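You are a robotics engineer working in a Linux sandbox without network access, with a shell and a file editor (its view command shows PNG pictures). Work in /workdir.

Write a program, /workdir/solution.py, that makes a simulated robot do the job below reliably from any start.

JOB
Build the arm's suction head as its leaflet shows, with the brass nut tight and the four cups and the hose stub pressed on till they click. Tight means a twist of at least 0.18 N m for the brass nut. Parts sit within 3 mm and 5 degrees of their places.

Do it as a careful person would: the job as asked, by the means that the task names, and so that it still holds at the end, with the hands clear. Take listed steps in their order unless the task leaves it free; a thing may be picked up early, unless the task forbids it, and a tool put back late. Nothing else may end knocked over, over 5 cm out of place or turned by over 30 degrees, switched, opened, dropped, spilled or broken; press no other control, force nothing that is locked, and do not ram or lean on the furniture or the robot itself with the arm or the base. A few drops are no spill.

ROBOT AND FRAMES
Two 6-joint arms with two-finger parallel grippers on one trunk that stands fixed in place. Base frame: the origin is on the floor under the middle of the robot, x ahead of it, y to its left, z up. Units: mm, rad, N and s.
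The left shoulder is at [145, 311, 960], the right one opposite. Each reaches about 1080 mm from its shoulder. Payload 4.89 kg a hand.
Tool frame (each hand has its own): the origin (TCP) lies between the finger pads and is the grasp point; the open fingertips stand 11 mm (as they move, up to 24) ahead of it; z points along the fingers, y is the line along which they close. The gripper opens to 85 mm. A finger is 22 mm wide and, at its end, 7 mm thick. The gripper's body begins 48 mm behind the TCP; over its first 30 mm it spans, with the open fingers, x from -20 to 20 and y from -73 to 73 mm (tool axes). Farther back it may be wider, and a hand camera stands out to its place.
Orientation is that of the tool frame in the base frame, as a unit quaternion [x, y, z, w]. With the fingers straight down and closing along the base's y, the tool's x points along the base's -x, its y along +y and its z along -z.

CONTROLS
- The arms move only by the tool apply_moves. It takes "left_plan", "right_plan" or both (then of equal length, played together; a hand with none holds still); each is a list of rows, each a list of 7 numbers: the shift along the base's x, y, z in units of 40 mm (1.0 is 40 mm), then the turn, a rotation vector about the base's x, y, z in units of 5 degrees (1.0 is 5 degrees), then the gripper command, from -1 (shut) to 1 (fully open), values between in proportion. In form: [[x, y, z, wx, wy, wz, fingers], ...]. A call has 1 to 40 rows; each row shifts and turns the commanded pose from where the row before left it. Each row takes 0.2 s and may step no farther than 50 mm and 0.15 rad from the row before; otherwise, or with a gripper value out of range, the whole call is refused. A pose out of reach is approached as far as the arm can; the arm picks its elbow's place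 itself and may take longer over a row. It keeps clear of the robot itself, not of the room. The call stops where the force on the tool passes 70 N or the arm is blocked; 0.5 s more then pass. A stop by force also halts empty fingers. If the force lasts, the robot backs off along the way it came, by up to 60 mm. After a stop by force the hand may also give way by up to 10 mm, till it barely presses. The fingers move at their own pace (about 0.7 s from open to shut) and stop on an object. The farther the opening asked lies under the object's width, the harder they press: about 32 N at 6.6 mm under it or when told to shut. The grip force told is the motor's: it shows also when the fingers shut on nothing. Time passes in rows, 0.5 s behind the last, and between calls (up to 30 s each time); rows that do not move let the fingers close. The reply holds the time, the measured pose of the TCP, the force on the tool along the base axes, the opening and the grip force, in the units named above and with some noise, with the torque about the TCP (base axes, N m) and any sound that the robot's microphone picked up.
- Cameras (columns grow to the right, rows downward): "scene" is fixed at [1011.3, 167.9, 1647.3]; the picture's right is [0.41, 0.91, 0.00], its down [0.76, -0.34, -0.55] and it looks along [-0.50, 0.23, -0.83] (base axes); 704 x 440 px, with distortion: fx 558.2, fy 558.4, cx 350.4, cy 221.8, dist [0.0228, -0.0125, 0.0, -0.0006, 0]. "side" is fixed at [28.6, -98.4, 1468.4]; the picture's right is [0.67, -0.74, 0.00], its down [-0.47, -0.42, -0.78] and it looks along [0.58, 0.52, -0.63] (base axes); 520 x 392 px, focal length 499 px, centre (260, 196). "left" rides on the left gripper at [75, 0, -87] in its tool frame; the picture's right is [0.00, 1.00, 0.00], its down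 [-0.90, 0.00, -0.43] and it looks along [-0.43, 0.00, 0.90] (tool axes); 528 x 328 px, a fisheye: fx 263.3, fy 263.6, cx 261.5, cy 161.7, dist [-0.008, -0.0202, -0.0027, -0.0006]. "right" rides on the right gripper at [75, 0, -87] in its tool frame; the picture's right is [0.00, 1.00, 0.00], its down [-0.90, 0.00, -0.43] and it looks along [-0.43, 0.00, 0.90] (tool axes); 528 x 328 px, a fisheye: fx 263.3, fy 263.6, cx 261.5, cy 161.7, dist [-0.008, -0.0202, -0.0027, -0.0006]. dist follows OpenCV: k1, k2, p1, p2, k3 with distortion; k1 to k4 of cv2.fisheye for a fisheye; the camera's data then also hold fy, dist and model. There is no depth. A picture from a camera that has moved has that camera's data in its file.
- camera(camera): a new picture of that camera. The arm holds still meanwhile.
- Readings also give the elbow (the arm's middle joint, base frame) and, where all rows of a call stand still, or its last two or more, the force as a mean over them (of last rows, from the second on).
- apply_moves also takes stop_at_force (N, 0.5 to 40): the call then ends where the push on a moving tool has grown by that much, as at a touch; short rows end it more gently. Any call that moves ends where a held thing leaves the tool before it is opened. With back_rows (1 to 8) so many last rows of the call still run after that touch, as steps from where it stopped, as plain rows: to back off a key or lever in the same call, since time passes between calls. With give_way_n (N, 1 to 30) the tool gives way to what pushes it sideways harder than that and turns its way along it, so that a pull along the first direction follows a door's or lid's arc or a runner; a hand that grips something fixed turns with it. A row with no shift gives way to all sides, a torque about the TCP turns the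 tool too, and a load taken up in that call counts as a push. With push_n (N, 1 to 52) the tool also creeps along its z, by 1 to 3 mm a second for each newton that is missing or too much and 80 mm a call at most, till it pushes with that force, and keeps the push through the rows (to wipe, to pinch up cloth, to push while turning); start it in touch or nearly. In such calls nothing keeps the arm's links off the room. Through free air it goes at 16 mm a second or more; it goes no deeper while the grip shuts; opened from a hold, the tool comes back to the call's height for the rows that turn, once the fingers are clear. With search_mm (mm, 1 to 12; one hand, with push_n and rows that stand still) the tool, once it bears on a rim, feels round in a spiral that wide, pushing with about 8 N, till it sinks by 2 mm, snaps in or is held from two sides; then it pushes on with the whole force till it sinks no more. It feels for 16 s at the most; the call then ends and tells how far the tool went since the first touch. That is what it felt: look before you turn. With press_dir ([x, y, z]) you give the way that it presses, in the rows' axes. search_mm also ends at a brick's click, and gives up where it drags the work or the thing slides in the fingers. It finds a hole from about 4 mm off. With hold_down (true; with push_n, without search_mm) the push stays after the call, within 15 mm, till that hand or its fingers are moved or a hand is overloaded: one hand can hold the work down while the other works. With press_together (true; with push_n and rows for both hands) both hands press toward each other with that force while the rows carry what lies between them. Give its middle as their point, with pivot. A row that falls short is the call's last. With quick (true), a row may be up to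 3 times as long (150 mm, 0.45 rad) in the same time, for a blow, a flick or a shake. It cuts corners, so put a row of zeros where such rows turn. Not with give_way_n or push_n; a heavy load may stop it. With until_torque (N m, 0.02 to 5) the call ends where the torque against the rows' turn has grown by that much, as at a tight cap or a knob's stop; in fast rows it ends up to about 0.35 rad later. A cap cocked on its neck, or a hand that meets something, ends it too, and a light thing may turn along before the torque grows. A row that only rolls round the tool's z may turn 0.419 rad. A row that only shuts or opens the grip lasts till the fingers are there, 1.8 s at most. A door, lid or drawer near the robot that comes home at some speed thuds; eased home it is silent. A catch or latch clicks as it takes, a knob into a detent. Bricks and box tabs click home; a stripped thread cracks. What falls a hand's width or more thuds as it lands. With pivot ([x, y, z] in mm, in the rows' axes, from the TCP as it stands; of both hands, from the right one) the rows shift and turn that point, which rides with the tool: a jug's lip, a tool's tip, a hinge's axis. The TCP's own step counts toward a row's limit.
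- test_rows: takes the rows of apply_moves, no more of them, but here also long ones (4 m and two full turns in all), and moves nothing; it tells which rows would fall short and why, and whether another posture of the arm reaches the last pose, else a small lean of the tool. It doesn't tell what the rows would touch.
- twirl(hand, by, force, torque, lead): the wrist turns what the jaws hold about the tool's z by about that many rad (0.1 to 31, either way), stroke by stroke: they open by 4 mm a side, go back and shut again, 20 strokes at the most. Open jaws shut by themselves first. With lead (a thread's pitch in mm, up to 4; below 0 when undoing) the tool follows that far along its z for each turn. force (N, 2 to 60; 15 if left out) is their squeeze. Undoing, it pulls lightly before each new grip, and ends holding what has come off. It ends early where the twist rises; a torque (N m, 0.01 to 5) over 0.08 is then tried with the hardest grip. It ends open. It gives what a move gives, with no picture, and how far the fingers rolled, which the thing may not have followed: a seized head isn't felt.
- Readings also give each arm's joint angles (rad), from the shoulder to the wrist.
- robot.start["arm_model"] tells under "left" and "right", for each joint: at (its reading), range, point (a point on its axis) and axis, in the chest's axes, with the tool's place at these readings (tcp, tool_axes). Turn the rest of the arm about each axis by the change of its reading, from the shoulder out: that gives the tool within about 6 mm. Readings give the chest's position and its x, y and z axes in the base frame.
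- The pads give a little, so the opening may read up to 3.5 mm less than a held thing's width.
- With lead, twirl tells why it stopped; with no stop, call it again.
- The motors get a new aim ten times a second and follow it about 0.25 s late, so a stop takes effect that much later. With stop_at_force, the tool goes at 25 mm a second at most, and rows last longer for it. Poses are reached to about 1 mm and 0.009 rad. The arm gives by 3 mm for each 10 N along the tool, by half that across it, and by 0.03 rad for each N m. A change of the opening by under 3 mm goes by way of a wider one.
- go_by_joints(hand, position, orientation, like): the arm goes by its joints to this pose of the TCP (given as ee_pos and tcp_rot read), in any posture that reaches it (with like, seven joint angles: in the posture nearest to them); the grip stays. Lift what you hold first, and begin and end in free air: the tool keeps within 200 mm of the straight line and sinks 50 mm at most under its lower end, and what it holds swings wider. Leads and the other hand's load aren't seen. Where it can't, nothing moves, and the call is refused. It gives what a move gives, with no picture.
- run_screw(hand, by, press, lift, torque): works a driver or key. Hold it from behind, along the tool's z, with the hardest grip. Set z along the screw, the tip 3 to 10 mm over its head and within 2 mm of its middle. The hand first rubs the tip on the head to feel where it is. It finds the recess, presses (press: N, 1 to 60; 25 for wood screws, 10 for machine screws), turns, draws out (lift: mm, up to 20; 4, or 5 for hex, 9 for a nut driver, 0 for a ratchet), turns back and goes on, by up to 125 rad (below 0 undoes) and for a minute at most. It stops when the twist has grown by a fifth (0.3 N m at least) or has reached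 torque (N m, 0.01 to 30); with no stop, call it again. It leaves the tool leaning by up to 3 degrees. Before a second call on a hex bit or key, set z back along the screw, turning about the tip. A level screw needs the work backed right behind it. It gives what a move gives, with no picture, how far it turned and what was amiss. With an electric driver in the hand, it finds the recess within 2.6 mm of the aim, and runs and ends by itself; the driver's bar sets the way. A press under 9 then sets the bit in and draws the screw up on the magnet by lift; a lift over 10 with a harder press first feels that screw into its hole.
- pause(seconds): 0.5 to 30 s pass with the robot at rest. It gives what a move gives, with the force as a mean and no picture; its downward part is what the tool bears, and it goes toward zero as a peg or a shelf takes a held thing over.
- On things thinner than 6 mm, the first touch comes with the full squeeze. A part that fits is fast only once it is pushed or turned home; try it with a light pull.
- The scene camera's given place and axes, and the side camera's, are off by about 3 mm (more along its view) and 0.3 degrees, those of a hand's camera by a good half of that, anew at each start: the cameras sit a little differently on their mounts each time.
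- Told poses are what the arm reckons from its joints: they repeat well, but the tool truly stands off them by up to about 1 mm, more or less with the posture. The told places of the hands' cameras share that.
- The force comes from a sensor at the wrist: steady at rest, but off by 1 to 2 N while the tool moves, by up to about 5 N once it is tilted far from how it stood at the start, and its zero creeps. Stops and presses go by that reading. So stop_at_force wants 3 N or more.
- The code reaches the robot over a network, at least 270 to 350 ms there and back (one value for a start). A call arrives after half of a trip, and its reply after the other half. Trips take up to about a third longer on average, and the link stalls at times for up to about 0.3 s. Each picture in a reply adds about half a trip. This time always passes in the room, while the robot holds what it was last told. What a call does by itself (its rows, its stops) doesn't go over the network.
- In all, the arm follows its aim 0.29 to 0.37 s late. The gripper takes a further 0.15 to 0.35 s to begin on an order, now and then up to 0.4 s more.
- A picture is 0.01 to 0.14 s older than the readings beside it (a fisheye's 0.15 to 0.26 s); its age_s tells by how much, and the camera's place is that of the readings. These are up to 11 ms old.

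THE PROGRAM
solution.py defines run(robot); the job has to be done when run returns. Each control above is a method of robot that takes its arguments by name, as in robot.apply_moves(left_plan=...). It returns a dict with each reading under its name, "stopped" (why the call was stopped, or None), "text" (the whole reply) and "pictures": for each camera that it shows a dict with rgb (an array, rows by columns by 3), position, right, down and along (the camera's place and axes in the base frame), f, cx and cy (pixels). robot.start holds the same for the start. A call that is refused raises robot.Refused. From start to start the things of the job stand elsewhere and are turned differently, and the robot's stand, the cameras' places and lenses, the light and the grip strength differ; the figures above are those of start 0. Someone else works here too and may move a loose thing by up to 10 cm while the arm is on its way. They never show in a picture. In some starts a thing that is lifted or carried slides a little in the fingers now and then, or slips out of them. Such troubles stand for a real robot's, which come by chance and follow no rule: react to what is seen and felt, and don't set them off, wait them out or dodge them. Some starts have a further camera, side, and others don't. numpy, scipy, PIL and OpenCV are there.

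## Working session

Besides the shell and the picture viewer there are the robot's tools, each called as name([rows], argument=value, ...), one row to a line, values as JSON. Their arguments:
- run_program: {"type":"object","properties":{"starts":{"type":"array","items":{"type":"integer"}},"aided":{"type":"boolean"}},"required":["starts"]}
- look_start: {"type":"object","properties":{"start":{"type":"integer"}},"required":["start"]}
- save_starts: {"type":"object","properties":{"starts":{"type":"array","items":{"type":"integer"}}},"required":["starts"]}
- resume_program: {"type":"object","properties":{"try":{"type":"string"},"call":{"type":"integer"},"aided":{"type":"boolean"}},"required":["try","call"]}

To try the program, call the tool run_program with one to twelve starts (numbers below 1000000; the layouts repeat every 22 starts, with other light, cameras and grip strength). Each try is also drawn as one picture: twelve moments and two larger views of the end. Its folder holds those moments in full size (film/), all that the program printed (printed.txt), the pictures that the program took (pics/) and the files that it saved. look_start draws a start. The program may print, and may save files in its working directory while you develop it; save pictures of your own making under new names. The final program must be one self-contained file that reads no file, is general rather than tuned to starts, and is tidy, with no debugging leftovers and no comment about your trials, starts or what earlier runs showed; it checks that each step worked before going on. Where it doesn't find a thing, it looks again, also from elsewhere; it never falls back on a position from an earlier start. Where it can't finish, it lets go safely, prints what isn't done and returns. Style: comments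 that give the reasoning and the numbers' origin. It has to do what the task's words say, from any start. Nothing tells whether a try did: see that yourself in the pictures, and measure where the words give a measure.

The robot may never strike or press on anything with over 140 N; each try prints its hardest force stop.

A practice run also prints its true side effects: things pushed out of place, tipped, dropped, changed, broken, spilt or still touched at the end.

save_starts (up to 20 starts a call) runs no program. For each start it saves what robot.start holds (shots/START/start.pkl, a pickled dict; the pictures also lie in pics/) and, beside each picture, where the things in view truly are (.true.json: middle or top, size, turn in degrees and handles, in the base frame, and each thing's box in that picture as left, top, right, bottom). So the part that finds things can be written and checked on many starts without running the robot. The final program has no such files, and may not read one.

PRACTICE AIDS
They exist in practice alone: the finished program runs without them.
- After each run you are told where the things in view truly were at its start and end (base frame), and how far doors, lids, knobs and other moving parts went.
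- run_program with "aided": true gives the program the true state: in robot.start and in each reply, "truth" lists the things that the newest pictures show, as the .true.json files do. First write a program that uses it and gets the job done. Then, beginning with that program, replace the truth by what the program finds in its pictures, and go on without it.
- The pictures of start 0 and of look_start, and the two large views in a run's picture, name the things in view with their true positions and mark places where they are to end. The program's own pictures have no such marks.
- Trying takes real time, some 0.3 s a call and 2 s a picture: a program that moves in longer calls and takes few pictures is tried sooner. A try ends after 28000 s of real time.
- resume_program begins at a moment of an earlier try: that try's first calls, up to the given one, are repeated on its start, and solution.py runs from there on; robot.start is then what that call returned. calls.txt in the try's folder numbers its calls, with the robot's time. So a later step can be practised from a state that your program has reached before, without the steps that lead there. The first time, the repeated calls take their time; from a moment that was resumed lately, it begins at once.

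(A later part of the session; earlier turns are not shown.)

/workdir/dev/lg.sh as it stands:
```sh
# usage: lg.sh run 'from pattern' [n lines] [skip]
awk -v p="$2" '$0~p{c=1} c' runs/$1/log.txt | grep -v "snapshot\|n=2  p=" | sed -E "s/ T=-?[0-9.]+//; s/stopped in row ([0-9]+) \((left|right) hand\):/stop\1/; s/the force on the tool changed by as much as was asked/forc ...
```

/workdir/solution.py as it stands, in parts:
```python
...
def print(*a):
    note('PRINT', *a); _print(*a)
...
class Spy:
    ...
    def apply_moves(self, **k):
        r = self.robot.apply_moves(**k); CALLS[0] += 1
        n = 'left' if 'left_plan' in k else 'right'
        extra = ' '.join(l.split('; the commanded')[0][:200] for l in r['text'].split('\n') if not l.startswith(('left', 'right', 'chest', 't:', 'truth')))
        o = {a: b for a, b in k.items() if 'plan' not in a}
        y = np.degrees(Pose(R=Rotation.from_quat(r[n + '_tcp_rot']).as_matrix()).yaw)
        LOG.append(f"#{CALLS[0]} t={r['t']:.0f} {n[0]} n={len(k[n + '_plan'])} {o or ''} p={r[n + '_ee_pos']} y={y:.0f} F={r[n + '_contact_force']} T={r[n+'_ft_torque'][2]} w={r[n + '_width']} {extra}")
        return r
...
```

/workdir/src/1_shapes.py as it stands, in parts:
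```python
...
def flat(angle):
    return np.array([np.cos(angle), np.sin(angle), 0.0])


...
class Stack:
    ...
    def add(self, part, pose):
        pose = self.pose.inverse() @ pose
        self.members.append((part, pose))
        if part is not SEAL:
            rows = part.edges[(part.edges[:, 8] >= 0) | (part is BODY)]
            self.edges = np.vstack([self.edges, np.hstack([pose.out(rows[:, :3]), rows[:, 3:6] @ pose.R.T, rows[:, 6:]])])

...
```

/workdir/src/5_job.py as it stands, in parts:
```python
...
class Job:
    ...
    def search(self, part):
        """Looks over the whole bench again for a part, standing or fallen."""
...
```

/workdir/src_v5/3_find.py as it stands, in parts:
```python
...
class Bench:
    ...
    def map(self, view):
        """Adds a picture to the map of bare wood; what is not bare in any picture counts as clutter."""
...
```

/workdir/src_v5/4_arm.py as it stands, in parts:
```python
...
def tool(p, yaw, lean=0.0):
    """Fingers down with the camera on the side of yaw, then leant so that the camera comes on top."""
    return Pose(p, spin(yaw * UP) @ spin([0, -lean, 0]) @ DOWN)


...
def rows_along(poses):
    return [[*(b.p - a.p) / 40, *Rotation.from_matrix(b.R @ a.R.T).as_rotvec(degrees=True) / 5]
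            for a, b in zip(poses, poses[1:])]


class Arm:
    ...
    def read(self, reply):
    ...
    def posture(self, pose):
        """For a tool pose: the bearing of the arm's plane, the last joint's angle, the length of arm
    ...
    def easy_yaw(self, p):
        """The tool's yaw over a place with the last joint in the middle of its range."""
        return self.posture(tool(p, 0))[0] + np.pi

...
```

```bash
cd /workdir; cp solution.py dev/solution_047.py; cat > dev/probe.py <<'EOF'

def run(robot):
    arm = Arm.__new__(Arm)
    print(robot.start['text'])
    r = robot.test_rows(left_plan=[[0,0,-0.2,0,0,0,0]]*4)
    print({k: v for k, v in r.items() if k not in ('pictures',)}.keys())
    print(r['text'])
    r = robot.apply_moves(left_plan=[[0,0,-0.19,0,0,0,-0.165]]*4, stop_at_force=5)
    print(r['text'])
    r = robot.apply_moves(left_plan=[[0,0,-0.19,0,0,0,-0.165]]*2, stop_at_force=5)
    print(r['text'])
    r = robot.apply_moves(left_plan=[[0,0,0,0,0,0,-0.165]]*2)
    print(r['text'])
EOF
python dev/build.py src/1_shapes.py src/2_fit.py src/3_find.py src/4_arm.py dev/probe.py
```

```text
(no output)
```

resume_program(try="047_start22", call=221)

```text
start 22: the program ran to its end; ended at 442 s after 4 calls; force stops 0; side effects: none; picture: runs/048_start22/film.png
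truly, at the start (base frame, mm): head body middle [522.0, 460.0, 787.0], turned 92.0 degrees; impeller middle [703.0, 461.0, 754.0], turned 33.0 degrees; pleated filter middle [791.0, 464.0, 752.0], turned -141.0 degrees; seal ring middle [413.0, 452.0, 744.0], turned 1.0 degrees; filter cover middle [685.0, 586.0, 754.0], turned 51.0 degrees; nozzle cross middle [316.0, 596.0, 750.0], turned -95.0 degrees; light ring middle [629.0, 352.0, 745.0], turned 165.0 degrees; brass nut middle [787.0, 375.0, 747.0], turned 80.0 degrees; suction cup middle [495.0, 351.0, 754.0], turned 9.0 degrees; suction cup middle [324.0, 381.0, 754.0], turned -80.0 degrees; suction cup middle [758.0, 593.0, 754.0], turned -58.0 degrees; suction cup middle [576.0, 577.0, 754.0], turned -73.0 degrees; hose stub middle [796.0, 663.0, 764.0], turned -29.0 degrees; suction head leaflet middle [541.0, 841.0, 873.0], turned 0.0 degrees
truly, at the end (base frame, mm): head body middle [527.0, 463.0, 787.0], turned 71.0 degrees; impeller middle [523.0, 451.0, 764.0], turned 75.0 degrees; pleated filter middle [523.0, 451.0, 790.0], turned -160.0 degrees; seal ring middle [523.0, 450.0, 774.0], turned -19.0 degrees; filter cover middle [523.0, 451.0, 792.0], turned 58.0 degrees; nozzle cross middle [523.0, 450.0, 816.0], turned -110.0 degrees; light ring middle [522.0, 451.0, 819.0], turned 131.0 degrees; brass nut middle [523.0, 450.0, 833.0], turned 72.0 degrees; suction cup middle [495.0, 351.0, 754.0], turned 9.0 degrees; suction cup middle [324.0, 381.0, 754.0], turned -80.0 degrees; suction cup middle [758.0, 593.0, 754.0], turned -58.0 degrees; suction cup middle [576.0, 577.0, 754.0], turned -73.0 degrees; hose stub middle [542.0, 505.0, 774.0], turned -77.0 degrees
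_width: 35.5
left_finger_force: 0.0
left_joint angles: [-0.379, -0.117, 0.0, 2.78, 2.662, 1.573, -1.293]
left_elbow: [16.1, 395.0, 1382.0]
left hand out of reach, approached as far as the arm can: row 2 (row 2: the arm would meet the robot's body; short by 4.0 mm and 0.0 rad)
right_ee_pos: [379.7, -480.0, 1060.0]
right_tcp_rot: [0.3, 0.954, 0.0, 0.001]
right_contact_force: [-0.4, 0.9, 1.3]
right_ft_torque: [-0.13, -0.06, -0.01]
right_width: 85.2
right_finger_force: 0.1
right_joint angles: [-0.611, -0.475, 0.0, 2.138, 1.665, 1.569, -0.002]
right_elbow: [-95.2, -302.9, 1337.9]
left joints allow a turn about the tool's z of: [1.745, -4.189]
chest position: [0.1, -0.0, 960.1]
chest axes: [[1.0, 0.0, -0.0001], [0.0, 1.0, 0.0], [0.0001, 0.0, 1.0]]
t: 440.1
left_ee_pos: [323.9, 381.2, 792.2]
left_tcp_rot: [0.442, 0.897, 0.0, -0.001]
left_contact_force: [-0.1, 0.3, 0.4]
left_ft_torque: [-0.06, 0.0, 0.0]
left_width: 35.5
left_finger_force: 0.1
left_joint angles: [-0.379, -0.119, 0.0, 2.78, 2.662, 1.573, -1.293]
left_elbow: [16.1, 395.0, 1382.0]
left hand out of reach, approached as far as the arm can: row 1 (row 1: the arm would meet the robot's body; short by 8.0 mm and 0.0 rad)
right_ee_pos: [379.7, -480.0, 1060.0]
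right_tcp_rot: [0.3, 0.954, 0.0, 0.001]
right_contact_force: [-0.2, 0.9, 1.8]
right_ft_torque: [-0.12, -0.03, -0.01]
right_width: 85.2
right_finger_force: 0.1
right_joint angles: [-0.611, -0.475, 0.0, 2.138, 1.665, 1.569, -0.002]
right_elbow: [-95.2, -302.9, 1337.9]
left joints allow a turn about the tool's z of: [1.745, -4.189]
chest position: [-0.0, -0.0, 960.1]
chest axes: [[1.0, 0.0, 0.0], [0.0, 1.0, 0.0], [0.0, 0.0, 1.0]]
t: 441.5
left_ee_pos: [323.9, 381.2, 792.2]
left_tcp_rot: [0.442, 0.897, 0.0, -0.001]
left_contact_force: [-0.1, 0.2, 0.0]
left_mean force: [-0.18, 0.15, 0.01]
left_ft_torque: [-0.04, 0.01, 0.01]
left_width: 35.5
left_finger_force: 0.0
left_joint angles: [-0.379, -0.119, 0.0, 2.78, 2.662, 1.573, -1.293]
left_elbow: [16.1, 395.0, 1382.0]
right_ee_pos: [379.7, -480.0, 1060.0]
right_tcp_rot: [0.3, 0.954, 0.0, 0.001]
right_contact_force: [0.0, 1.0, 1.4]
right_mean force: [-0.14, 0.76, 1.53]
right_ft_torque: [-0.14, 0.0, 0.0]
right_width: 85.2
right_finger_force: 0.1
right_joint angles: [-0.611, -0.475, 0.0, 2.138, 1.665, 1.569, -0.002]
right_elbow: [-95.2, -302.9, 1337.9]
left joints allow a turn about the tool's z of: [1.745, -4.189]
chest position: [-0.0, -0.0, 960.1]
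chest axes: [[1.0, 0.0, 0.0], [0.0, 1.0, 0.0], [0.0, 0.0, 1.0]]
```

```bash
cd /workdir; cat > dev/probe.py <<'EOF'

import re
def run(robot):
    st = robot.start
    arm = Arm.__new__(Arm)
    arm.robot, arm.name, arm.side = robot, 'left', 1
    arm.shoulder = np.array([60, 420, 959.8]) if 'arm_model' not in st else np.add(st['chest position'], st['arm_model']['left']['point'][0])
    arm.offset, arm.mount = np.zeros(3), np.zeros(6)
    arm.asked, arm.sunk, arm.clicked, arm.beyond = 85.0, 0.0, False, []
    arm.read(st)
    print('shoulder', arm.shoulder, st.get('arm_model', {}).get('left'))
    print('now', arm.posture(arm.pose)[:3])
    for bearing in (-45, -20, 0, 25, 50):
      for z, lean, roll in ((765, 0, 0), (765, 0, 2.2), (765, 0, -2.2), (850, 0, 0), (960, 0, 0), (1060, 0, 0), (765, 0.63, 0), (765, 0.63, 1.57), (765, 0.63, -1.57), (765, 0.3, 2.7)):
        poses = []
        ds = np.arange(520, 150, -12)
        for d in ds:
            p = np.append((arm.shoulder + d * flat(np.radians(bearing)))[:2], z)
            poses.append(tool(p, arm.easy_yaw(p) + roll, lean))
        way = [arm.pose, tool(poses[0].p + [0, 0, 1000 - z], arm.easy_yaw(poses[0].p))] + poses
        r = robot.test_rows(left_plan=[[*map(float, row), 0.0] for row in rows_along(way)])
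        lines = [l for l in r['text'].split('\n') if 'row' in l]
        m = re.search(r'row (\d+)', r['text'])
        k = int(m.group(1)) - 2 if m else None
        print(bearing, z, lean, roll, 'first', k is not None and ds[k], k is not None and round(817 - arm.posture(poses[k])[2]), lines[0][:130] if lines and z == 765 and roll == 0 and bearing == 0 else re.findall(r'row \d+: ([^;]*)', r['text'])[:1])
EOF
python dev/build.py src/1_shapes.py src/2_fit.py src/3_find.py src/4_arm.py dev/probe.py
```

```text
(no output)
```

run_program(starts=[22], aided=true)

```text
start 22: the program ran to its end; ended at 18 s after 50 calls; force stops 0; side effects: none; picture: runs/049_start22/film.png
truly, at the start (base frame, mm): head body middle [522.0, 460.0, 787.0], turned 92.0 degrees; impeller middle [703.0, 461.0, 754.0], turned 33.0 degrees; pleated filter middle [791.0, 464.0, 752.0], turned -141.0 degrees; seal ring middle [413.0, 452.0, 744.0], turned 1.0 degrees; filter cover middle [685.0, 586.0, 754.0], turned 51.0 degrees; nozzle cross middle [316.0, 596.0, 750.0], turned -95.0 degrees; light ring middle [629.0, 352.0, 745.0], turned 165.0 degrees; brass nut middle [787.0, 375.0, 747.0], turned 80.0 degrees; suction cup middle [495.0, 351.0, 754.0], turned 9.0 degrees; suction cup middle [324.0, 381.0, 754.0], turned -80.0 degrees; suction cup middle [758.0, 593.0, 754.0], turned -58.0 degrees; suction cup middle [576.0, 577.0, 754.0], turned -73.0 degrees; hose stub middle [796.0, 663.0, 764.0], turned -29.0 degrees; suction head leaflet middle [541.0, 841.0, 873.0], turned 0.0 degrees
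truly, at the end (base frame, mm): head body middle [522.0, 460.0, 787.0], turned 92.0 degrees; impeller middle [703.0, 461.0, 754.0], turned 33.0 degrees; pleated filter middle [791.0, 464.0, 752.0], turned -141.0 degrees; seal ring middle [413.0, 452.0, 744.0], turned 1.0 degrees; filter cover middle [685.0, 586.0, 754.0], turned 51.0 degrees; nozzle cross middle [316.0, 596.0, 750.0], turned -95.0 degrees; light ring middle [629.0, 352.0, 745.0], turned 165.0 degrees; brass nut middle [787.0, 375.0, 747.0], turned 80.0 degrees; suction cup middle [495.0, 351.0, 754.0], turned 9.0 degrees; suction cup middle [324.0, 381.0, 754.0], turned -80.0 degrees; suction cup middle [758.0, 593.0, 754.0], turned -58.0 degrees; suction cup middle [576.0, 577.0, 754.0], turned -73.0 degrees; hose stub middle [796.0, 663.0, 764.0], turned -29.0 degrees; suction head leaflet middle [541.0, 841.0, 873.0], turned 0.0 degrees
meet the robot's body"]
-20 765 0 -2.2 first 268 140 ["the arm would meet the robot's body"]
-20 850 0 0 first 220 151 ["the arm would meet the robot's body"]
-20 960 0 0 first 160 242 ["the arm would meet the robot's body"]
-20 1060 0 0 first False False []
-20 765 0.63 0 first False False []
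-20 765 0.63 1.57 first 304 149 ["the arm would meet the robot's body"]
-20 765 0.63 -1.57 first 160 175 ["the arm would meet the robot's body"]
-20 765 0.3 2.7 first 352 150 ["the arm would meet the robot's body"]
0 765 0 0 first 268 140 left hand would fall short: row 23, 24, 25, 26, 27, 28, 29, 30, 31, 32 (row 23: the arm would meet the robot's body; short by 8.0 
0 765 0 2.2 first 268 140 ["the arm would meet the robot's body"]
0 765 0 -2.2 first 268 140 ["the arm would meet the robot's body"]
0 850 0 0 first 220 151 ["the arm would meet the robot's body"]
0 960 0 0 first 160 242 ["the arm would meet the robot's body"]
0 1060 0 0 first False False []
0 765 0.63 0 first False False every row is in reach
0 765 0.63 1.57 first 304 149 ["the arm would meet the robot's body"]
0 765 0.63 -1.57 first False False []
0 765 0.3 2.7 first 352 150 ["the arm would meet the robot's body"]
25 765 0 0 first 268 140 ["the arm would meet the robot's body"]
25 765 0 2.2 first 268 140 ["the arm would meet the robot's body"]
25 765 0 -2.2 first 268 140 ["the arm would meet the robot's body"]
25 850 0 0 first 220 151 ["the arm would meet the robot's body"]
25 960 0 0 first 196 246 ["the arm would meet the robot's body"]
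25 1060 0 0 first 196 345 ["the arm would meet the robot's body"]
25 765 0.63 0 first 184 197 ["the arm would meet the robot's body"]
25 765 0.63 1.57 first 304 149 ["the arm would meet the robot's body"]
25 765 0.63 -1.57 first False False []
25 765 0.3 2.7 first 352 150 ["the arm would meet the robot's body"]
50 765 0 0 first 268 140 ["the arm would meet the robot's body"]
50 765 0 2.2 first 268 140 ["the arm would meet the robot's body"]
50 765 0 -2.2 first 268 140 ["the arm would meet the robot's body"]
50 850 0 0 first 220 151 ["the arm would meet the robot's body"]
50 960 0 0 first 208 249 ['the arm would meet the other arm']
50 1060 0 0 first 208 347 ['the arm would meet the other arm']
50 765 0.63 0 first 196 213 ["the arm would meet the robot's body"]
50 765 0.63 1.57 first 304 149 ["the arm would meet the robot's body"]
50 765 0.63 -1.57 first 160 175 ["the arm would meet the robot's body"]
50 765 0.3 2.7 first 352 150 ["the arm would meet the robot's body"]
```

```bash
cd /workdir; cat src/3_find.py
```

```text
def ramp(values, nothing, full):
    return np.clip((values - nothing) / (full - nothing), 0, 1)


def level_grid(middle, reach):
    ticks = np.arange(-reach, reach, CELL)
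    return np.stack(np.meshgrid(middle[0] + ticks, middle[1] + ticks, indexing='ij'), -1)


def colours(view):
    """For each colour of the kit, and for the bench's wood, how well each pixel matches it (0 to 1)."""
    logs = np.log(cv2.GaussianBlur(view.rgb, (0, 0), 0.6) + 4)
    tones = np.dstack([logs.mean(axis=2), logs[..., 0] - logs[..., 1], logs[..., 2] - logs[..., 1]])
    counts, reds, blues = np.histogram2d(*tones[tones[..., 0] > 4][:, 1:].T, 50, [(-0.1, 0.4), (-0.55, -0.05)])
    counts = cv2.GaussianBlur(counts, (0, 0), 1.5)
    i, j = np.nonzero((counts >= cv2.dilate(counts, np.ones((5, 5)))) & (counts >= 0.2 * counts.max()))
    wood = min(np.column_stack([reds[i], blues[j]]) + 0.005, key=lambda tint: tint @ [0.8, 1])
    bare = np.float32(np.all(abs(tones[..., 1:] - wood) < 0.05, axis=2) & (tones[..., 0] > 3.8))[..., None]
    local = cv2.blur(np.dstack([tones * bare, bare]), (81, 81)) + 0.02 * np.array([4.7, *wood, 1])
    light, red, blue = np.moveaxis(tones - local[..., :3] / local[..., 3:], 2, 0)
    lit = ramp(light, -1.3, -0.9)
    return {'bench': lit * ramp(abs(red), 0.1, 0.06) * ramp(blue, 0.11, 0.07) * ramp(blue, -0.22, -0.14),
            'black': 1 - lit,
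            'grey': lit * ramp(blue, 0.05, 0.12) * ramp(blue, 0.42, 0.32) * ramp(red, -0.35, -0.22) * ramp(red, 0.04, -0.02),
            'teal': ramp(red, -0.3, -0.6),
            'blue': ramp(blue, 0.3, 0.5) * ramp(red, -0.7, -0.5),
            'yellow': ramp(blue, -0.15, -0.35) * ramp(red, 0.36, 0.26),
            'orange': lit * ramp(red, 0.1, 0.28)}


def silhouettes(view, shapes):
    """The pixels that these parts cover, and a few more all round."""
    mask = np.zeros(view.rgb.shape[:2], np.uint8)
    for part, pose in shapes:
        cv2.fillConvexPoly(mask, cv2.convexHull(np.int32(view.project(pose.out(part.skin)))), 1)
    return cv2.dilate(mask, np.ones((9, 9))) > 0


class Snapshot:
    """How a held part looks in the hand's camera. As that rides with the fingers, it stays so unless the part slides,
    which shows as a shift up or down the picture."""

    def __init__(self, view, part, pose):
        mask = cv2.erode(np.uint8(silhouettes(view, [(part, pose)])), np.ones((5, 5)))
        for middle, half, _ in view.hand.solids[len(PALM):]:
            corners = view.tool.out(middle + (half + 0.8) * list(product((-1, 1), repeat=3)))
            cv2.fillConvexPoly(mask, cv2.convexHull(np.int32(view.project(corners))), 0)
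        self.mask = mask > 0
        self.then = self.creases(view)[self.mask]

    @staticmethod
    def creases(view):
        """How sharply the picture changes from row to row, faint and strong edges counting much alike."""
        change = np.linalg.norm(cv2.Sobel(np.log(cv2.GaussianBlur(view.rgb, (0, 0), 0.7) + 8), -1, 0, 1), axis=2)
        return change / (change + 0.5)

    def matches(self, view):
        now = self.creases(view)
        likeness = {rows: np.corrcoef(self.then, np.roll(now, rows, axis=0)[self.mask])[0, 1] for rows in range(-20, 21)}
        best = max(likeness, key=likeness.get)
        note('snapshot', best, likeness[best])
        return abs(best) <= 1 and likeness[best] > 0.22


class Survey:
    """A picture's colours, laid out on level planes over a square of the bench."""

    def __init__(self, view, middle, reach, ignore=()):
        self.view, self.grid, self.lookups = view, level_grid(middle, reach), {}
        covered = silhouettes(view, ignore)
        self.colours = {name: np.where(covered, name == 'bench', match) for name, match in colours(view).items()}

    def plane(self, image, height):
        if height not in self.lookups:
            points = np.dstack([self.grid, np.full(self.grid.shape[:2], BENCH + height)])
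            self.lookups[height] = np.float32(self.view.project(points))
        return cv2.remap(np.float32(image), self.lookups[height], None, cv2.INTER_LINEAR)

    def candidates(self, rest, number, within=True):
        """What looks like a part resting in this way on the bench, as (score, pose), the best first."""
        def mean_over(plane, mask, yaw):
            turned = cv2.warpAffine(np.float32(mask), cv2.getRotationMatrix2D((40, 40), np.degrees(yaw), 1), mask.shape)
            return cv2.filter2D(plane, -1, turned / turned.sum(), borderType=cv2.BORDER_CONSTANT).clip(0)

        around = np.maximum(*[self.plane(self.colours['bench'], height) for height in (0, rest.height)])
        slices = [(self.plane(self.colours[colour], height), mask) for height, colour, mask in rest.slices]
        best, yaws = np.zeros((2, *self.grid.shape[:2]))
        for yaw in rest.turns:
            score = mean_over(around, rest.around, yaw)
            for plane, mask in slices:
                score *= mean_over(plane, mask, yaw) ** (1 / len(slices))
            yaws[score > best] = yaw
            best = np.maximum(best, score)
        found, best = [], best * within
        for _ in range(number):
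            at = np.unravel_index(best.argmax(), best.shape)
            found.append((best[at], Pose.upright(*self.grid[at], yaw=yaws[at]) @ rest.pose))
            best[np.linalg.norm(self.grid - self.grid[at], axis=2) < rest.part.radius + 12] = 0
        return found


def turned(pose, turns, about=np.zeros(3)):
    """The pose turned by each of these angles round the vertical through a point of its own."""
    return [Pose(pose.out(about)) @ Pose.upright(0, 0, 0, turn) @ Pose(-pose.R @ about, pose.R) for turn in turns]


def locate(view, shape, guesses, others, reach):
    """Fits a resting shape from the best of some guesses. Its height is left free, as a camera that sits a little
    off along its view sees everything too large or too small; it is then slid along the line of sight to where
    it rests."""
    fit = max((Fit([view], shape, guess, ROUGH, others, reach) for guess in guesses), key=lambda f: f.weight)
    fit = Fit([view], shape, fit.pose, ROUGH, others, reach=2)
    sight = fit.pose.out(shape.edges[:, :3].mean(axis=0)) - view.camera().p
    fit.pose = fit.pose.shifted(sight * (guesses[0].p[2] - fit.pose.p[2]) / sight[2])
    return fit


def painted(view, part, pose, others):
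    """How well the picture has the part's colour where its top would show (0 to 1)."""
    level, colour = max(part.paint.items())
    points = pose.out(part.skin[part.skin[:, 2] > level - 3])
    points = points[view.in_frame(view.project(points)) & view.sees(points + 2 * UP, others + view.hidden_by, 0.5)]
    columns, rows = np.int32(np.rint(view.project(points))).T
    return colours(view)[colour][rows, columns].sum() / max(len(points), 1)


def lamps(view, foot):
    """For a light ring with its lower face here: the bearing of one of the twelve white lamps, and how plain they are."""
    angles = np.linspace(0, 2 * np.pi, 144, endpoint=False)
    pixels = np.float32(view.project(foot + [19 * flat(a) + LIGHT.height * UP for a in angles]))
    red = cv2.remap(view.rgb[..., 0], pixels[None], None, cv2.INTER_LINEAR)[0]
    wave = red @ np.exp(12j * angles) / red.sum()
    return np.angle(wave) / 12, abs(wave)


class Thing:
    """A loose part. brought says that the robot has set it down within easy reach."""

    def __init__(self, rest, pose, brought=False):
        self.rest, self.part, self.pose, self.brought = rest, rest.part, pose, brought

    @staticmethod
    def at(rest, place, yaw, brought=False):
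        return Thing(rest, Pose.upright(*place[:2], BENCH, yaw) @ rest.pose, brought)

    @property
    def place(self):
        return np.append(self.pose.out(self.part.middle)[:2], BENCH)

    @property
    def yaw(self):
        return (self.pose @ self.rest.pose.inverse()).yaw


class Bench:
    """What is known of the bench: where it is bare, where the loose parts are, and the head so far."""
    MIDDLE, REACH = (620, 100), 700

    def __init__(self):
        self.loose, self.mistaken, self.stacks, self.fallen = [], [], [], set()
        self.grid = level_grid(self.MIDDLE, self.REACH)
        self.bare, self.pale = np.zeros((2, *self.grid.shape[:2]), np.float32)
        self.outside, self.likely = None, True

    def head(self):
        return [member for stack in self.stacks for member in stack.parts()]

    def standing(self, but=None):
        return [(thing.part, thing.pose) for thing in self.loose if thing is not but] + self.head()

    def survey(self, view, wanted):
        """Finds the wanted parts in a picture of the whole bench: the surest first, one to a place."""
        survey = Survey(view, self.MIDDLE, self.REACH, self.head())
        found = [(score, Thing(rest, pose)) for part in set(wanted)
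                 for rest in (part.rests if part in self.fallen else [part.upright])
                 for score, pose in survey.candidates(rest, 8, self.likely)]
        wanted, things = list(wanted), []
        for score, thing in sorted(found, key=lambda f: -f[0]):
            part = thing.part
            taken = [other.place for other in things] + [p for other, p in self.mistaken if other is part]
            if part in wanted and score > 0.35 and all(np.linalg.norm(thing.place - p) > 35 for p in taken):
                wanted.remove(part)
                things.append(Thing.at(part.upright, thing.place, thing.yaw))
        return things

    def map(self, view):
        """Adds a picture to the map of bare wood; what is not bare in any picture counts as clutter."""
        survey = Survey(view, self.MIDDLE, self.REACH, self.standing())
        self.bare = np.maximum(self.bare, cv2.blur(survey.plane(survey.colours['bench'], 0), (3, 3)))
        self.pale = np.maximum(self.pale, cv2.blur(survey.plane(survey.colours['grey'], 0), (25, 25)))
        _, labels, stats, _ = cv2.connectedComponentsWithStats(
            cv2.morphologyEx(np.uint8(self.bare > 0.5), cv2.MORPH_OPEN, np.ones((5, 5))))
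        top = np.uint8(labels == 1 + stats[1:, cv2.CC_STAT_AREA].argmax())
        self.margin = CELL * cv2.distanceTransform(top, cv2.DIST_L2, 5)
        depth = CELL * cv2.distanceTransform(1 - top, cv2.DIST_L2, 5)
        heights = np.minimum(2.5 * depth, np.where(self.pale > 0.25, 265, 30))
        points = np.dstack([self.grid, BENCH + heights])[::4, ::4]
        self.clutter = points[(depth[::4, ::4] > 2) & (depth[::4, ::4] < 200)]

    def obstacles(self, near, but=None):
        points = np.vstack([self.clutter, *[pose.out(part.skin) for part, pose in self.standing(but)]])
        return points[np.hypot(*(points - near)[:, :2].T) < 450]

    def free_spots(self, part, near, limits, border=14):
        """Bare spots for a part, the best first: roomy, near a place, and within limits, a list of (arm, farthest)."""
        grid, room = self.grid[::4, ::4], self.margin[::4, ::4]
        for other, pose in self.standing():
            room = np.minimum(room, np.linalg.norm(grid - pose.p[:2], axis=2) - other.radius - 40 * (other is BODY))
        rating = np.minimum(room - part.radius, 45) - 0.06 * np.linalg.norm(grid - near[:2], axis=2)
        rating[(room < min(part.radius + 8, 62)) | (self.outside[::4, ::4] >= border)] = -np.inf
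        for arm, farthest in limits:
            distance = np.linalg.norm(grid - arm.shoulder[:2], axis=2)
            rating[(distance > farthest) | (distance < 380)] = -np.inf
        spots = []
        while len(spots) < 10 and rating.max() > -np.inf:
            spots.append(np.append(grid[np.unravel_index(rating.argmax(), rating.shape)], BENCH))
            rating[np.linalg.norm(grid - spots[-1][:2], axis=2) < 60] = -np.inf
        return spots

    def mark_patch(self):
        """Walls in shade can look like wood, so things are set down only on or close by the patch that the kit lay on."""
        cells = [(thing.pose.p[:2] - self.grid[0, 0])[::-1] / CELL for thing in self.loose if thing.part is not STUB]
        patch = cv2.fillConvexPoly(np.zeros(self.bare.shape, np.uint8), cv2.convexHull(np.int32(cells)), 1)
        self.outside = CELL * cv2.distanceTransform(1 - patch, cv2.DIST_L2, 5)
        self.likely = (self.outside < 300) * np.where(self.margin > 0, 1, 0.7)

    def shun(self, spot):
        self.outside[np.linalg.norm(self.grid - spot[:2], axis=2) < 50] = np.inf

    def sightings(self, view, survey, rests, thing):
        """The ways in which a picture may show a thing, as (fit, thing), in groups by place, the likeliest first."""
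        part, guess = thing.part, thing.place
        known = [other.place for other in self.loose if other is not thing]
        found = [(score, Thing(rest, pose)) for rest in rests for score, pose in survey.candidates(rest, 4) if score > 0.3]
        found += [(0.8 if thing.rest.tilt else 0.3, thing)] * (thing.rest in rests)
        found.sort(key=lambda f: np.linalg.norm(f[1].place - guess) / 300 - f[0]
                   + any(np.linalg.norm(f[1].place - p) < 20 for p in known))
        while found:
            place, fits = found[0][1].place, []
            others = [(other, pose) for other, pose in self.standing(thing) if np.linalg.norm(pose.p - place) > 30]
            for score, seen in [f for f in found if np.linalg.norm(f[1].place - place) < 20]:
                found.remove((score, seen))
                for turns in np.radians([[0, -12, 12], [168, 180, 192]]) if seen.rest.lying else [seen.rest.turns]:
                    fit = locate(view, part, turned(seen.pose, turns, part.middle), others, 18 if part is BODY else 6)
                    note('seen', part.name, round(np.degrees(seen.rest.tilt)), score, fit)
                    if fit.good and (fit.share > 0.6 if seen.rest.tilt
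                                     else seen is not thing or painted(view, part, fit.pose, others) > 0.4):
                        fits.append((fit, Thing(seen.rest, fit.pose)))
            yield fits

    def recognise(self, view, thing):
        """Measures a loose part in a close picture; it may have been moved by a hand's width, or have fallen over."""
        part, survey = thing.part, Survey(view, thing.place, 170, self.head())
        for rests in ([part.upright], part.rests)[part in self.fallen:]:
            fits = next(filter(None, self.sightings(view, survey, rests, thing)), [])
            fit, seen = max(fits, key=lambda f: f[0].weight * (1 + 0.1 * (f[1].pose.R[:, 2] @ thing.pose.R[:, 2] > 0.7)),
                            default=(None, None))
            if fit and (fit.share > 0.7 or len(rests) == len(part.rests)):
                if part is LIGHT and not seen.rest.lying:
                    bearing, plainness = lamps(view, seen.place)
                    note('lamps', plainness)
                    seen = Thing.at(LIGHT.rests[0 if plainness > 0.09 else -1], seen.place, bearing)
                thing.rest, thing.pose = seen.rest, seen.pose
                self.loose = [t for t in self.loose if t is thing or np.linalg.norm(t.place - thing.place) > 18]
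                return True
        return False

    def fit_on(self, part, pose):
        """Notes a part as fitted. The cross can turn on the body, so it begins a stack of its own."""
        if part in (BODY, CROSS):
            self.stacks.append(Stack(Pose.upright(*pose.p[:2], BENCH, pose.yaw)))
        self.stacks[-1].add(part, pose)

    def move_head(self, top):
        motion = top @ self.stacks[-1].pose.inverse()
        for stack in self.stacks:
            stack.pose = motion @ stack.pose

    def follow_head(self, view, held=()):
        """Measures the head, by its upper stack, where it was last seen."""
        top = self.stacks[-1]
        fit = Fit([view], top, top.pose, others=held, reach=4)
        note('head', fit)
        if fit.good:
            self.move_head(fit.pose)
        return fit.good

    def find_head(self, view, held=()):
        """Measures the head when it may have been shifted or turned, and each stack's own turn."""
        base, top = self.stacks[0], self.stacks[-1]
        for guess in [top.pose] + [pose for _, pose in Survey(view, top.pose.p, 170).candidates(BODY.upright, 3)]:
            fit = locate(view, top, turned(guess, TURNS), held, 22)
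            note('find head', guess.p, fit)
            if not fit.good:
                continue
            self.move_head(fit.pose)
            if base is not top:
                fit = locate(view, base, turned(base.pose, TURNS), [*top.parts(), *held], 2)
                note('base', fit)
                base.pose = Pose.upright(*top.pose.p, fit.pose.yaw) if fit.good else base.pose
            return fit.good
        return False
```

```bash
cd /workdir; cat src/2_fit.py; sh dev/lg.sh 047_start27 "===== seal" 48
```

```text
# ---------------------------------------------------------------- seeing

class View:
    """A picture and the camera that took it. mount is the error of the camera's told pose."""

    def __init__(self, picture, mount=np.zeros(6)):
        self.lens = picture
        self.rgb = picture['rgb'].astype(np.float32)
        u, _, vt = np.linalg.svd(np.column_stack([picture[k] for k in ('right', 'down', 'along')]))
        self.told = Pose(picture['position'], u @ vt)
        self.mount = mount
        self.hidden_by = []

    def camera(self, mount=None):
        return self.told @ Pose().nudged(self.mount if mount is None else mount)

    def project(self, points, mount=None):
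        lens = self.lens
        x, y, z = np.moveaxis(self.camera(mount).into(points), -1, 0)
        k = np.append(lens.get('dist', []), np.zeros(5))
        if lens.get('model') == 'fisheye':
            r = np.hypot(x, y) + 1e-9
            t = np.minimum(np.arctan2(r, z), 1.4)
            scale = t * np.polyval([k[3], k[2], k[1], k[0], 1], t * t) / r
            x, y = x * scale, y * scale
        else:
            x, y = x / np.maximum(z, 1), y / np.maximum(z, 1)
            r2 = np.minimum(x * x + y * y, 1.5)
            scale = np.polyval([k[4], k[1], k[0], 1], r2)
            x, y = (x * scale + 2 * k[2] * x * y + k[3] * (r2 + 2 * x * x),
                    y * scale + 2 * k[3] * x * y + k[2] * (r2 + 2 * y * y))
        return np.stack([lens['f'] * x + lens['cx'], lens.get('fy', lens['f']) * y + lens['cy']], -1)

    def in_frame(self, pixels, margin=3):
        size = np.array(self.rgb.shape[1::-1])
        return np.all((pixels > margin) & (pixels < size - 1 - margin), axis=-1)

    def sees(self, points, shapes, margin):
        """Which points have a free line of sight past shapes, a list of (shape, pose)."""
        sight = self.camera().p - points
        length = np.linalg.norm(sight, axis=1, keepdims=True)
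        steps = np.r_[1:20:1.5, 20:min(length.max(initial=0), 330) - 30:3]
        marched = points[:, None] + steps[None, :, None] * (sight / length)[:, None]
        free = np.ones(len(points), bool)
        for shape, pose in shapes:
            own = pose.into(marched)
            near = np.all((own > shape.bounds[0] - 2) & (own < shape.bounds[1] + 2), axis=2)
            ray, step = np.nonzero(near)
            free[ray[shape.distance(own[near]) <= np.minimum(margin, 0.1 * steps[step] - 0.3)]] = False
        return free


def visible_edges(view, shape, pose, others):
    """The edge rows that should show in this view. A part on its side also shows the flanks of its round walls."""
    rows, eye = shape.edges, pose.into(view.camera().p)
    sight = eye - rows[:, :3]
    sight /= np.linalg.norm(sight, axis=1, keepdims=True)
    wall, face = np.sum(sight * rows[:, 3:6], axis=1), sight[:, 2] * rows[:, 6]
    rows = rows[np.where(face > 0, (rows[:, 7] > 0) | (wall < 0), wall > 0.15)]
    for radius, z0, z1 in shape.flanks if abs(pose.R[2, 2]) < 0.5 else ():
        for sense in (-1, 1):
            side = flat(np.arctan2(eye[1], eye[0]) + sense * np.arccos(min(radius / np.hypot(*eye[:2]), 1)))
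            points = radius * side + np.outer(np.arange(z0, z1, 1.5), UP)
            rows = np.vstack([rows, edge(points, np.tile(side, (len(points), 1)), 0, True, 0)])
    rows = rows[view.in_frame(view.project(pose.out(rows[:, :3])))]
    points = pose.out(rows[:, :3])
    return rows[view.sees(points, [(shape, pose)], 0.3) & view.sees(points, others + view.hidden_by, 1.2)]


class Trace:
    """How strong an edge the picture has at each offset across each expected edge point."""
    STEP = 0.25

    def __init__(self, view, rows, pose, reach):
        self.view, self.points = view, rows[:, :3]
        self.pixels = view.project(pose.out(self.points))
        tangents = np.where(rows[:, 6:7], np.cross(UP, rows[:, 3:6]), UP)
        along = view.project(pose.out(self.points + 0.1 * tangents)) - self.pixels
        along /= np.linalg.norm(along, axis=1, keepdims=True)
        self.normals = along[:, ::-1] * [1, -1]
        outward = view.project(pose.out(self.points + 0.1 * rows[:, 3:6])) - self.pixels
        self.normals *= np.sign(np.sum(outward * self.normals, axis=1))[:, None]
        offsets = np.arange(-reach - 3, reach + 3.01, self.STEP)
        line = self.pixels[:, None] + offsets[None, :, None] * self.normals[:, None]
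        profile = 0
        for aside in (-1, 0, 1):
            at = (line + aside * along[:, None]).astype(np.float32)
            profile = profile + cv2.remap(view.rgb, at[..., 0], at[..., 1], cv2.INTER_CUBIC,
                                          borderMode=cv2.BORDER_REPLICATE) / 3
        drop = profile[:, :-8] - profile[:, 8:]
        self.offsets = offsets[4:-4]
        self.strength = np.linalg.norm(drop, axis=2) * (drop.sum(axis=2) * rows[:, 8:9] >= 0)

    def support(self, shifts):
        """Summed edge evidence if the whole outline lay shifted by so many pixels."""
        index = np.rint((self.normals @ shifts.T - self.offsets[0]) / self.STEP).astype(int)
        found = np.take_along_axis(self.strength, np.clip(index, 0, len(self.offsets) - 1), axis=1)
        return np.sum(found / (found + 25), axis=0)

    def peaks(self, reach):
        """Sub-pixel place of the strongest edge near each point, and whether there is one."""
        s = self.strength
        crest = (s >= np.roll(s, 1, axis=1)) & (s >= np.roll(s, -1, axis=1)) & (abs(self.offsets) <= reach)
        weighted = np.sqrt(s) * crest * np.exp(-0.5 * (self.offsets / reach) ** 2)
        best = np.argmax(weighted, axis=1)
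        top = s[np.arange(len(s)), best] * (weighted.max(axis=1) > 0)
        near = abs(self.offsets - self.offsets[best][:, None]) <= 1.5
        weights = np.clip(s - 0.65 * top[:, None], 0, None) * near + 1e-9 * near
        offsets = weights @ self.offsets / weights.sum(axis=1)
        return self.pixels + offsets[:, None] * self.normals, top > 9


STANDING = np.array([30, 30, 1e-3, 1e-6, 1e-6, 0.3])
ROUGH = np.array([30, 30, 4, 1e-6, 1e-6, 0.3])
MOUNT_SPREAD = np.array([1.5, 1.5, 2.5, 0.003, 0.003, 0.003])


class Fit:
    """Fits a shape's edges to pictures. spread tells how far the guess may be off (x, y, z, turns)."""

    def __init__(self, views, shape, guess, spread=STANDING, others=(), reach=4.0, axes=np.eye(3), calibrate=False):
        others, mount = list(others), views[0].mount
        origin = np.append(np.zeros(6), mount if calibrate else [])
        spread = np.append(spread, MOUNT_SPREAD if calibrate else [])
        state = origin.copy()
        self.pose, self.mount, self.share, self.count = guess, mount, 0.0, 0
        edges = [(view, visible_edges(view, shape, guess, others)) for view in views]
        edges = [(view, rows) for view, rows in edges if len(rows)]
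        if sum(len(rows) for _, rows in edges) < 12:
            return
        spans = axes.T[:2] * np.reshape(reach, (-1, 1))
        starts = [guess.shifted(self.slide(view, rows, guess, spans)) for view, rows in edges]
        state[:3] = (starts[0].p - guess.p) @ axes

        def placed(s):
            return guess.nudged(np.append(axes @ s[:3], axes @ s[3:6]))

        for band in (3.0, 2.0, 1.5, 1.2):
            if band == 2.0:
                edges = [(view, visible_edges(view, shape, self.pose, others)) for view, _ in edges]
                edges = [(view, rows) for view, rows in edges if len(rows)]
                if not edges:
                    return
            traces = [Trace(view, rows, start, band) for (view, rows), start in zip(edges, starts)]
            peaks = [trace.peaks(band) for trace in traces]
            found = np.concatenate([ok for _, ok in peaks])

            def misses(s):
                pose, m = placed(s), s[6:] if calibrate else None
                return np.concatenate([np.sum((t.view.project(pose.out(t.points), m) - at) * t.normals, axis=1)
                                       for t, (at, _) in zip(traces, peaks)])

            small = np.tile([1e-3] * 3 + [1e-5] * 3, 2)
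            miss = misses(state)
            slope = np.column_stack([(misses(state + h * e) - miss) / h for h, e in zip(small, np.eye(len(state)))])
            step = np.zeros(len(state))
            for _ in range(5):
                # Neighbouring edge points err alike, so each counts as good to about 1 px only.
                weights = found / (1 + ((miss + slope @ step) / (0.3 * band)) ** 2)
                normal = (slope.T * weights) @ slope + np.diag(spread ** -2.0)
                step = -np.linalg.solve(normal, slope.T @ (weights * miss) + state / spread ** 2)
            state += step
            self.pose = placed(state)
            starts = [self.pose] * len(views)
            if calibrate:
                self.mount = state[6:].copy()
                for view in views:
                    view.mount = self.mount
        hits, rows = found & (abs(miss + slope @ step) < 0.7), np.vstack([rows for _, rows in edges])
        keyed = hits[abs(np.cross(rows[:, :3], rows[:, 3:6])[:, 2]) > 15]
        self.count, self.share = len(hits), min(np.mean(hits), np.mean(keyed) + 0.12 if len(keyed) >= 10 else 1)

    @property
    def good(self):
        return bool(self.share > 0.5 and self.count >= 20)

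    @property
    def weight(self):
        return self.share * np.sqrt(self.count)

    @staticmethod
    def slide(view, rows, guess, spans):
        """The shift, within these two vectors either way, at which the outline finds the most edge."""
        middle = guess.out(rows[:, :3].mean(axis=0))
        pixels = 100 * (view.project(middle + spans / 100) - view.project(middle))
        lengths = np.linalg.norm(pixels, axis=1)
        shares = np.stack(np.meshgrid(*[np.linspace(-1, 1, 2 * int(n / 0.7) + 3) for n in lengths]), -1).reshape(-1, 2)
        support = Trace(view, rows, guess, np.ceil(np.hypot(*lengths))).support(shares @ pixels)
        return shares[np.argmax(support * (1 - 0.05 * np.sum(shares ** 2, axis=1)))] @ spans
 ===== seal ring
 plan seal ring left 36.0 room 15.0 distance 534.4
#78 t=167 l n=8 p=[554.1, 154.5, 879.5] y=83 F=[-1.5, -1.3, 0.6] w=19.7 
#79 shot 30 left 
 seen seal ring 0 0.54 [527.25 164.04 740. ] share 1.00/68
 seen seal ring 0 0.3 [527.25 164.04 740. ] share 1.00/68
#80 t=170 l n=5 p=[553.1, 156.4, 783.6] y=82 F=[-1.1, -0.3, -0.1] w=19.7 
#81 shot 31 left 
 close [527.36 164.51 740. ] yaw 0.1 share 0.82/91
#82 t=172 l n=2 {saf: 5} p=[553.2, 156.2, 768.6] y=82 F=[-1.7, -1.2, 0.1] w=19.7 
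#84 shot 32 left 
 gripped [526.16 162.22 740. ] yaw 0.2 share 0.75/53
 room -4.28
#85 t=179 l n=16 p=[796.1, 40.8, 883.2] y=79 F=[-1.8, 0.0, 0.1] w=4.3 
#86 shot 33 left ['seal ring [770.0, 50.0, 859.0] 28.0 t0']
 held [769.96 48.1 854.67] yaw -2.9 tilt 0.2 share 0.62/53 [ 0.04 -0.08 0. ]
 head [768.99 47.12 740. ] yaw -85.7 share 1.00/34
#87 t=183 l n=8 {saf: 8} p=[794.2, 40.0, 814.3] y=79 F=[-1.2, -0.6, -0.1] w=4.3 
#88 shot 34 left ['seal ring [768.0, 48.0, 790.0] 31.0 t2']
 SLID [768.62 45.4 787.61] yaw -2.6 tilt 5.5 share 0.74/50 [ 0.51 -1.83 1.83] [ 0.15 0.14 -0.12]
 PRINT Trying again: the seal ring has slid in the fingers.
#89 t=187 l n=5 p=[794.9, 39.4, 884.1] y=79 F=[-1.2, -1.2, -0.7] w=4.3 
 set down [579. 107. 767.] lean 41.26 room 15.0
#90 t=192 l n=21 p=[578.8, 107.1, 882.4] y=105 F=[-1.0, -0.8, 1.0] w=4.3 
#91 shot 35 left ['seal ring [552.0, 106.0, 857.0] 56.0 t4']
 held [552.27 102.95 855.3 ] yaw 22.6 tilt 1.0 share 0.66/53 [-0.1 -0.43 -0. ]
#92 t=198 l n=16 {saf: 5} p=[578.5, 107.0, 791.1] y=105 F=[-2.1, -1.1, 0.0] w=0.0 stop13 the held thing left the tool
 touched at [552.01 102.85 763.95] height 23.37 tilt 1.14
 PRINT Trying another spot: the seal ring is not in the fingers.
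#94 t=203 l n=17 p=[579.5, 106.9, 881.7] y=105 F=[-1.7, -0.3, -0.2] w=12.0 
#95 t=207 l n=15 p=[579.3, 106.7, 881.5] y=105 F=[-1.4, -0.9, 0.3] w=12.0 
#96 shot 36 left 
 head [768.99 47.12 740. ] yaw -85.7 share 0.00/0
 find head [768.99 47.11 740.00] [769.72 56.94 740. ] yaw 99.6 share 0.21/62
 find head [694.99 79.11 740. ] [711.64 85.17 740. ] yaw 34.6 share 0.19/77
 find head [780.99 63.11 740. ] [785.38 60.28 740. ] yaw 62.0 share 0.51/35
 placed [785.38 60.28 770. ] yaw 62.0 share 0.00/0 [0. 0. 0.] False
 placed [787.38 60.28 772.5 ] yaw 62.3 tilt 8.6 share 0.00/0 [2. 0. 2.5] False
#97 t=215 l n=18 p=[797.3, 38.9, 929.1] y=162 F=[-0.2, -0.8, -0.4] w=12.0 
#98 shot 37 left 
 head [786.5 58.11 740. ] yaw 62.9 share 0.13/213
 find head [785.37 60.28 740. ] [769.49 47.34 740. ] yaw -85.6 share 0.95/231
 placed [769.79 47.27 770.04] yaw -85.6 tilt 0.1 share 0.15/144 [ 0.3 -0.1 0. ] False
 placed [767.79 49.95 772.3 ] yaw -86.0 tilt 9.2 share 0.31/144 [-1.7 2.6 2.3] False
#99 t=224 l n=17 p=[766.0, 78.6, 930.1] y=-84 F=[-0.9, -0.2, -0.4] w=12.0 
#100 shot 38 left 
 head [769.44 47.79 740. ] yaw -85.7 share 0.87/246
 placed [769.5 47.57 769.96] yaw -85.7 share 0.19/144 [ 0.1 -0.2 -0. ] False
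```

```bash
cd /workdir; for d in runs/047* runs/037*; do echo -n "$(basename $d): "; awk '/=====/{p=substr($2,1,4)} /^    room/{printf "%s %s, ", p, $2} /calibrated/{printf "[%s %s] ", $2, $3}' $d/log.txt | sed -E 's/[a-z]+ 15.0, //g'; echo; done; sh dev/lg.sh 047_start27 "===== seal" 30 62 | grep -v "placed\|head"
```

```text
047_start22: [[521.39 448.32] impe 0.82, seal -2.2, plea 9.22, filt 9.85, nozz 10.54, ligh 2.91, bras 7.31, 
047_start23: [[633.05 -78.88] impe 0.73, seal -1.09, plea 9.11, filt 9.68, nozz 10.53, ligh 4.17, bras 7.01, suct 8.16, suct 8.13, suct 7.97, suct 7.91, 
047_start24: [[784.38 -51.97] impe 0.52, seal -2.57, plea 8.61, filt 9.85, nozz 10.55, ligh 4.03, bras 7.3, suct 7.3, suct 7.2, suct 8.09, suct 8.25, 
047_start25: [[779.2 -66.46] impe 0.41, seal -2.58, plea 8.9, filt 9.9, nozz 10.64, nozz 10.74, ligh 3.87, bras 7.35, suct 7.16, suct 7.27, suct 7.53, suct 7.79, 
047_start26: [[ 692.31] impe 0.95, seal -1.52, plea 9.08, filt 10.42, nozz 10.36, ligh 4.26, bras 7.38, suct 6.86, suct 7.09, suct 7.76, suct 8.16, 
047_start27: [[770.04 47.36] impe 0.68, seal -4.28, seal -3.32, plea 9.92, filt 9.25, nozz 10.49, ligh 3.86, bras 7.5, suct 7.19, suct 8.56, suct 7.82, suct 7.3, 
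047_start28: [[783.44 -80.73] impe 0.82, seal -1.87, plea 9.56, filt 8.76, nozz 10.64, ligh 3.98, bras 7.09, suct 7.9, suct 7.75, suct 7.4, suct 7.15, 
047_start29: [[668.75 458.61] impe 0.32, seal -2.17, plea 8.83, filt 9.71, nozz 9.93, ligh 4.72, bras 7.26, suct 6.95, suct 7.3, suct 8.24, suct 8.06, 
047_start30: [[ 630.21] impe 0.64, seal -3.76, seal -3.22, seal -2.28, seal -1.98, plea 8.52, filt 9.19, nozz 11.13, ligh 4.46, bras 7.1, suct 8.04, suct 7.87, suct 7.68, suct 8.35, 
037_start1: [[623.17 -79.55] impe 0.55, seal -1.76, plea 8.97, filt 10.05, filt 10.05, nozz 10.96, ligh 4.29, bras 7.45, suct 7.71, suct 7.3, suct 7.2, suct 8.31, 
037_start10: [[605.65 456.82] impe 0.63, seal 0.01, seal -1.85, plea 9.63, filt 9.95, nozz 10.44, ligh 4.03, bras 6.9, suct 8.41, suct 7.85, suct 8.1, suct 7.89, 
037_start13: [[590.85 72.01] impe 0.16, seal -2.13, plea 9.74, filt 10.2, nozz 10.42, ligh 4.32, bras 7.07, suct 7.0, suct 7.24, suct 7.62, suct 7.05, 
037_start14: [[774.55 -49.65] impe 0.72, seal -1.93, plea 8.78, filt 9.67, filt 9.68, filt 9.67, filt 9.67, filt 10.19, filt 10.19, filt 10.18, filt 10.18, filt 9.54, filt 9.54, filt 9.54, filt 9.54, nozz 9.94, ligh 3.95, bras 7.23, suct 7.23, suct 7.11, suct 6.65, suct 8.5, 
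037_start17: [[779.9 -54.81] impe 0.47, seal -2.35, seal -2.75, seal -2.72, seal -3.54, seal -2.04, plea 10.18, filt 10.05, filt 10.04, nozz 10.69, ligh 3.51, bras 7.05, suct 7.55, suct 7.94, suct 7.79, suct 7.58, 
037_start19: [[749.87 -70.03] impe 0.94, seal -1.4, plea 9.86, filt 10.28, nozz 11.0, nozz 10.99, nozz 10.99, ligh 3.63, bras 7.52, suct 7.07, suct 7.63, suct 7.46, suct 6.98, 
037_start20: [[ 436.52] impe 0.32, seal -1.7, plea 8.95, filt 9.77, nozz 10.29, ligh 4.03, bras 7.17, suct 8.12, suct 7.65, suct 7.16, suct 8.19, 
037_start21: [[750.94 449.4] impe 0.55, seal -1.68, plea 8.95, filt 9.45, nozz 10.44, ligh 4.05, bras 7.16, suct 8.42, suct 8.0, suct 8.62, suct 7.4, 
037_start3: [[778.42 -68.18] impe 0.12, seal -1.57, seal -1.1, plea 9.41, filt 9.47, nozz 10.55, ligh 4.15, bras 7.47, suct 7.64, suct 7.23, suct 7.46, suct 7.94, 
 close [546.23 105. 740. ] yaw 22.6 share 0.03/76
 PRINT Trying again: the seal ring is no longer where it was seen.
#107 t=242 l n=6 p=[569.3, 86.1, 881.6] y=53 F=[-0.6, -0.8, -0.5] w=19.9 
 plan seal ring left 36.0 room 15.0 distance 583.52
#108 t=243 l n=3 p=[569.4, 86.1, 881.5] y=53 F=[-0.3, -0.9, -0.5] w=19.9 
#109 shot 42 left 
 seen seal ring 0 0.3 [550.44 98.42 740. ] yaw 22.6 share 0.00/37
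 seen seal ring 0 0.43 [467.58 137.59 740. ] share 0.00/0
#110 t=249 l n=19 p=[579.6, 96.7, 929.2] y=161 F=[-0.8, -0.7, -0.1] w=19.9 
#111 shot 43 left 
 seen seal ring 0 0.3 [556.83 108.36 740. ] yaw 22.6 share 0.03/144
#112 t=254 l n=17 p=[549.5, 137.2, 929.9] y=-85 F=[0.3, 0.3, -0.2] w=19.9 
#113 shot 44 left 
 seen seal ring 0 0.96 [468.17 135.55 740. ] share 0.99/164
 plan seal ring left 36.0 room 15.0 distance 497.51
#114 t=258 l n=13 p=[455.7, 161.5, 881.3] y=-142 F=[0.1, 0.4, 0.1] w=19.9 
#115 shot 45 left 
 seen seal ring 0 0.43 [469.26 136.33 740. ] share 0.97/65
 seen seal ring 0 0.3 [469.27 136.34 740. ] share 0.95/65
#116 t=260 l n=5 p=[457.5, 162.0, 784.2] y=-142 F=[-0.3, 0.1, 0.7] w=19.9 
#117 shot 46 left 
 close [469.11 136.98 740. ] share 0.77/91
#118 t=262 l n=2 {saf: 5} p=[457.8, 163.1, 768.3] y=-142 F=[-0.4, 0.0, 0.3] w=19.9 
#120 shot 47 left 
 gripped [469.98 136.64 740. ] yaw 0.1 share 0.77/56
 room -3.32
#121 t=270 l n=18 p=[758.0, 74.7, 883.5] y=-146 F=[-0.8, -0.1, 0.0] w=4.1 
#122 shot 48 left ['seal ring [768.0, 50.0, 860.0] 61.0 t1']
 held [769.07 47.74 854.92] yaw -3.0 tilt 0.1 share 0.68/56 [-0.07 0.1 0. ]
```

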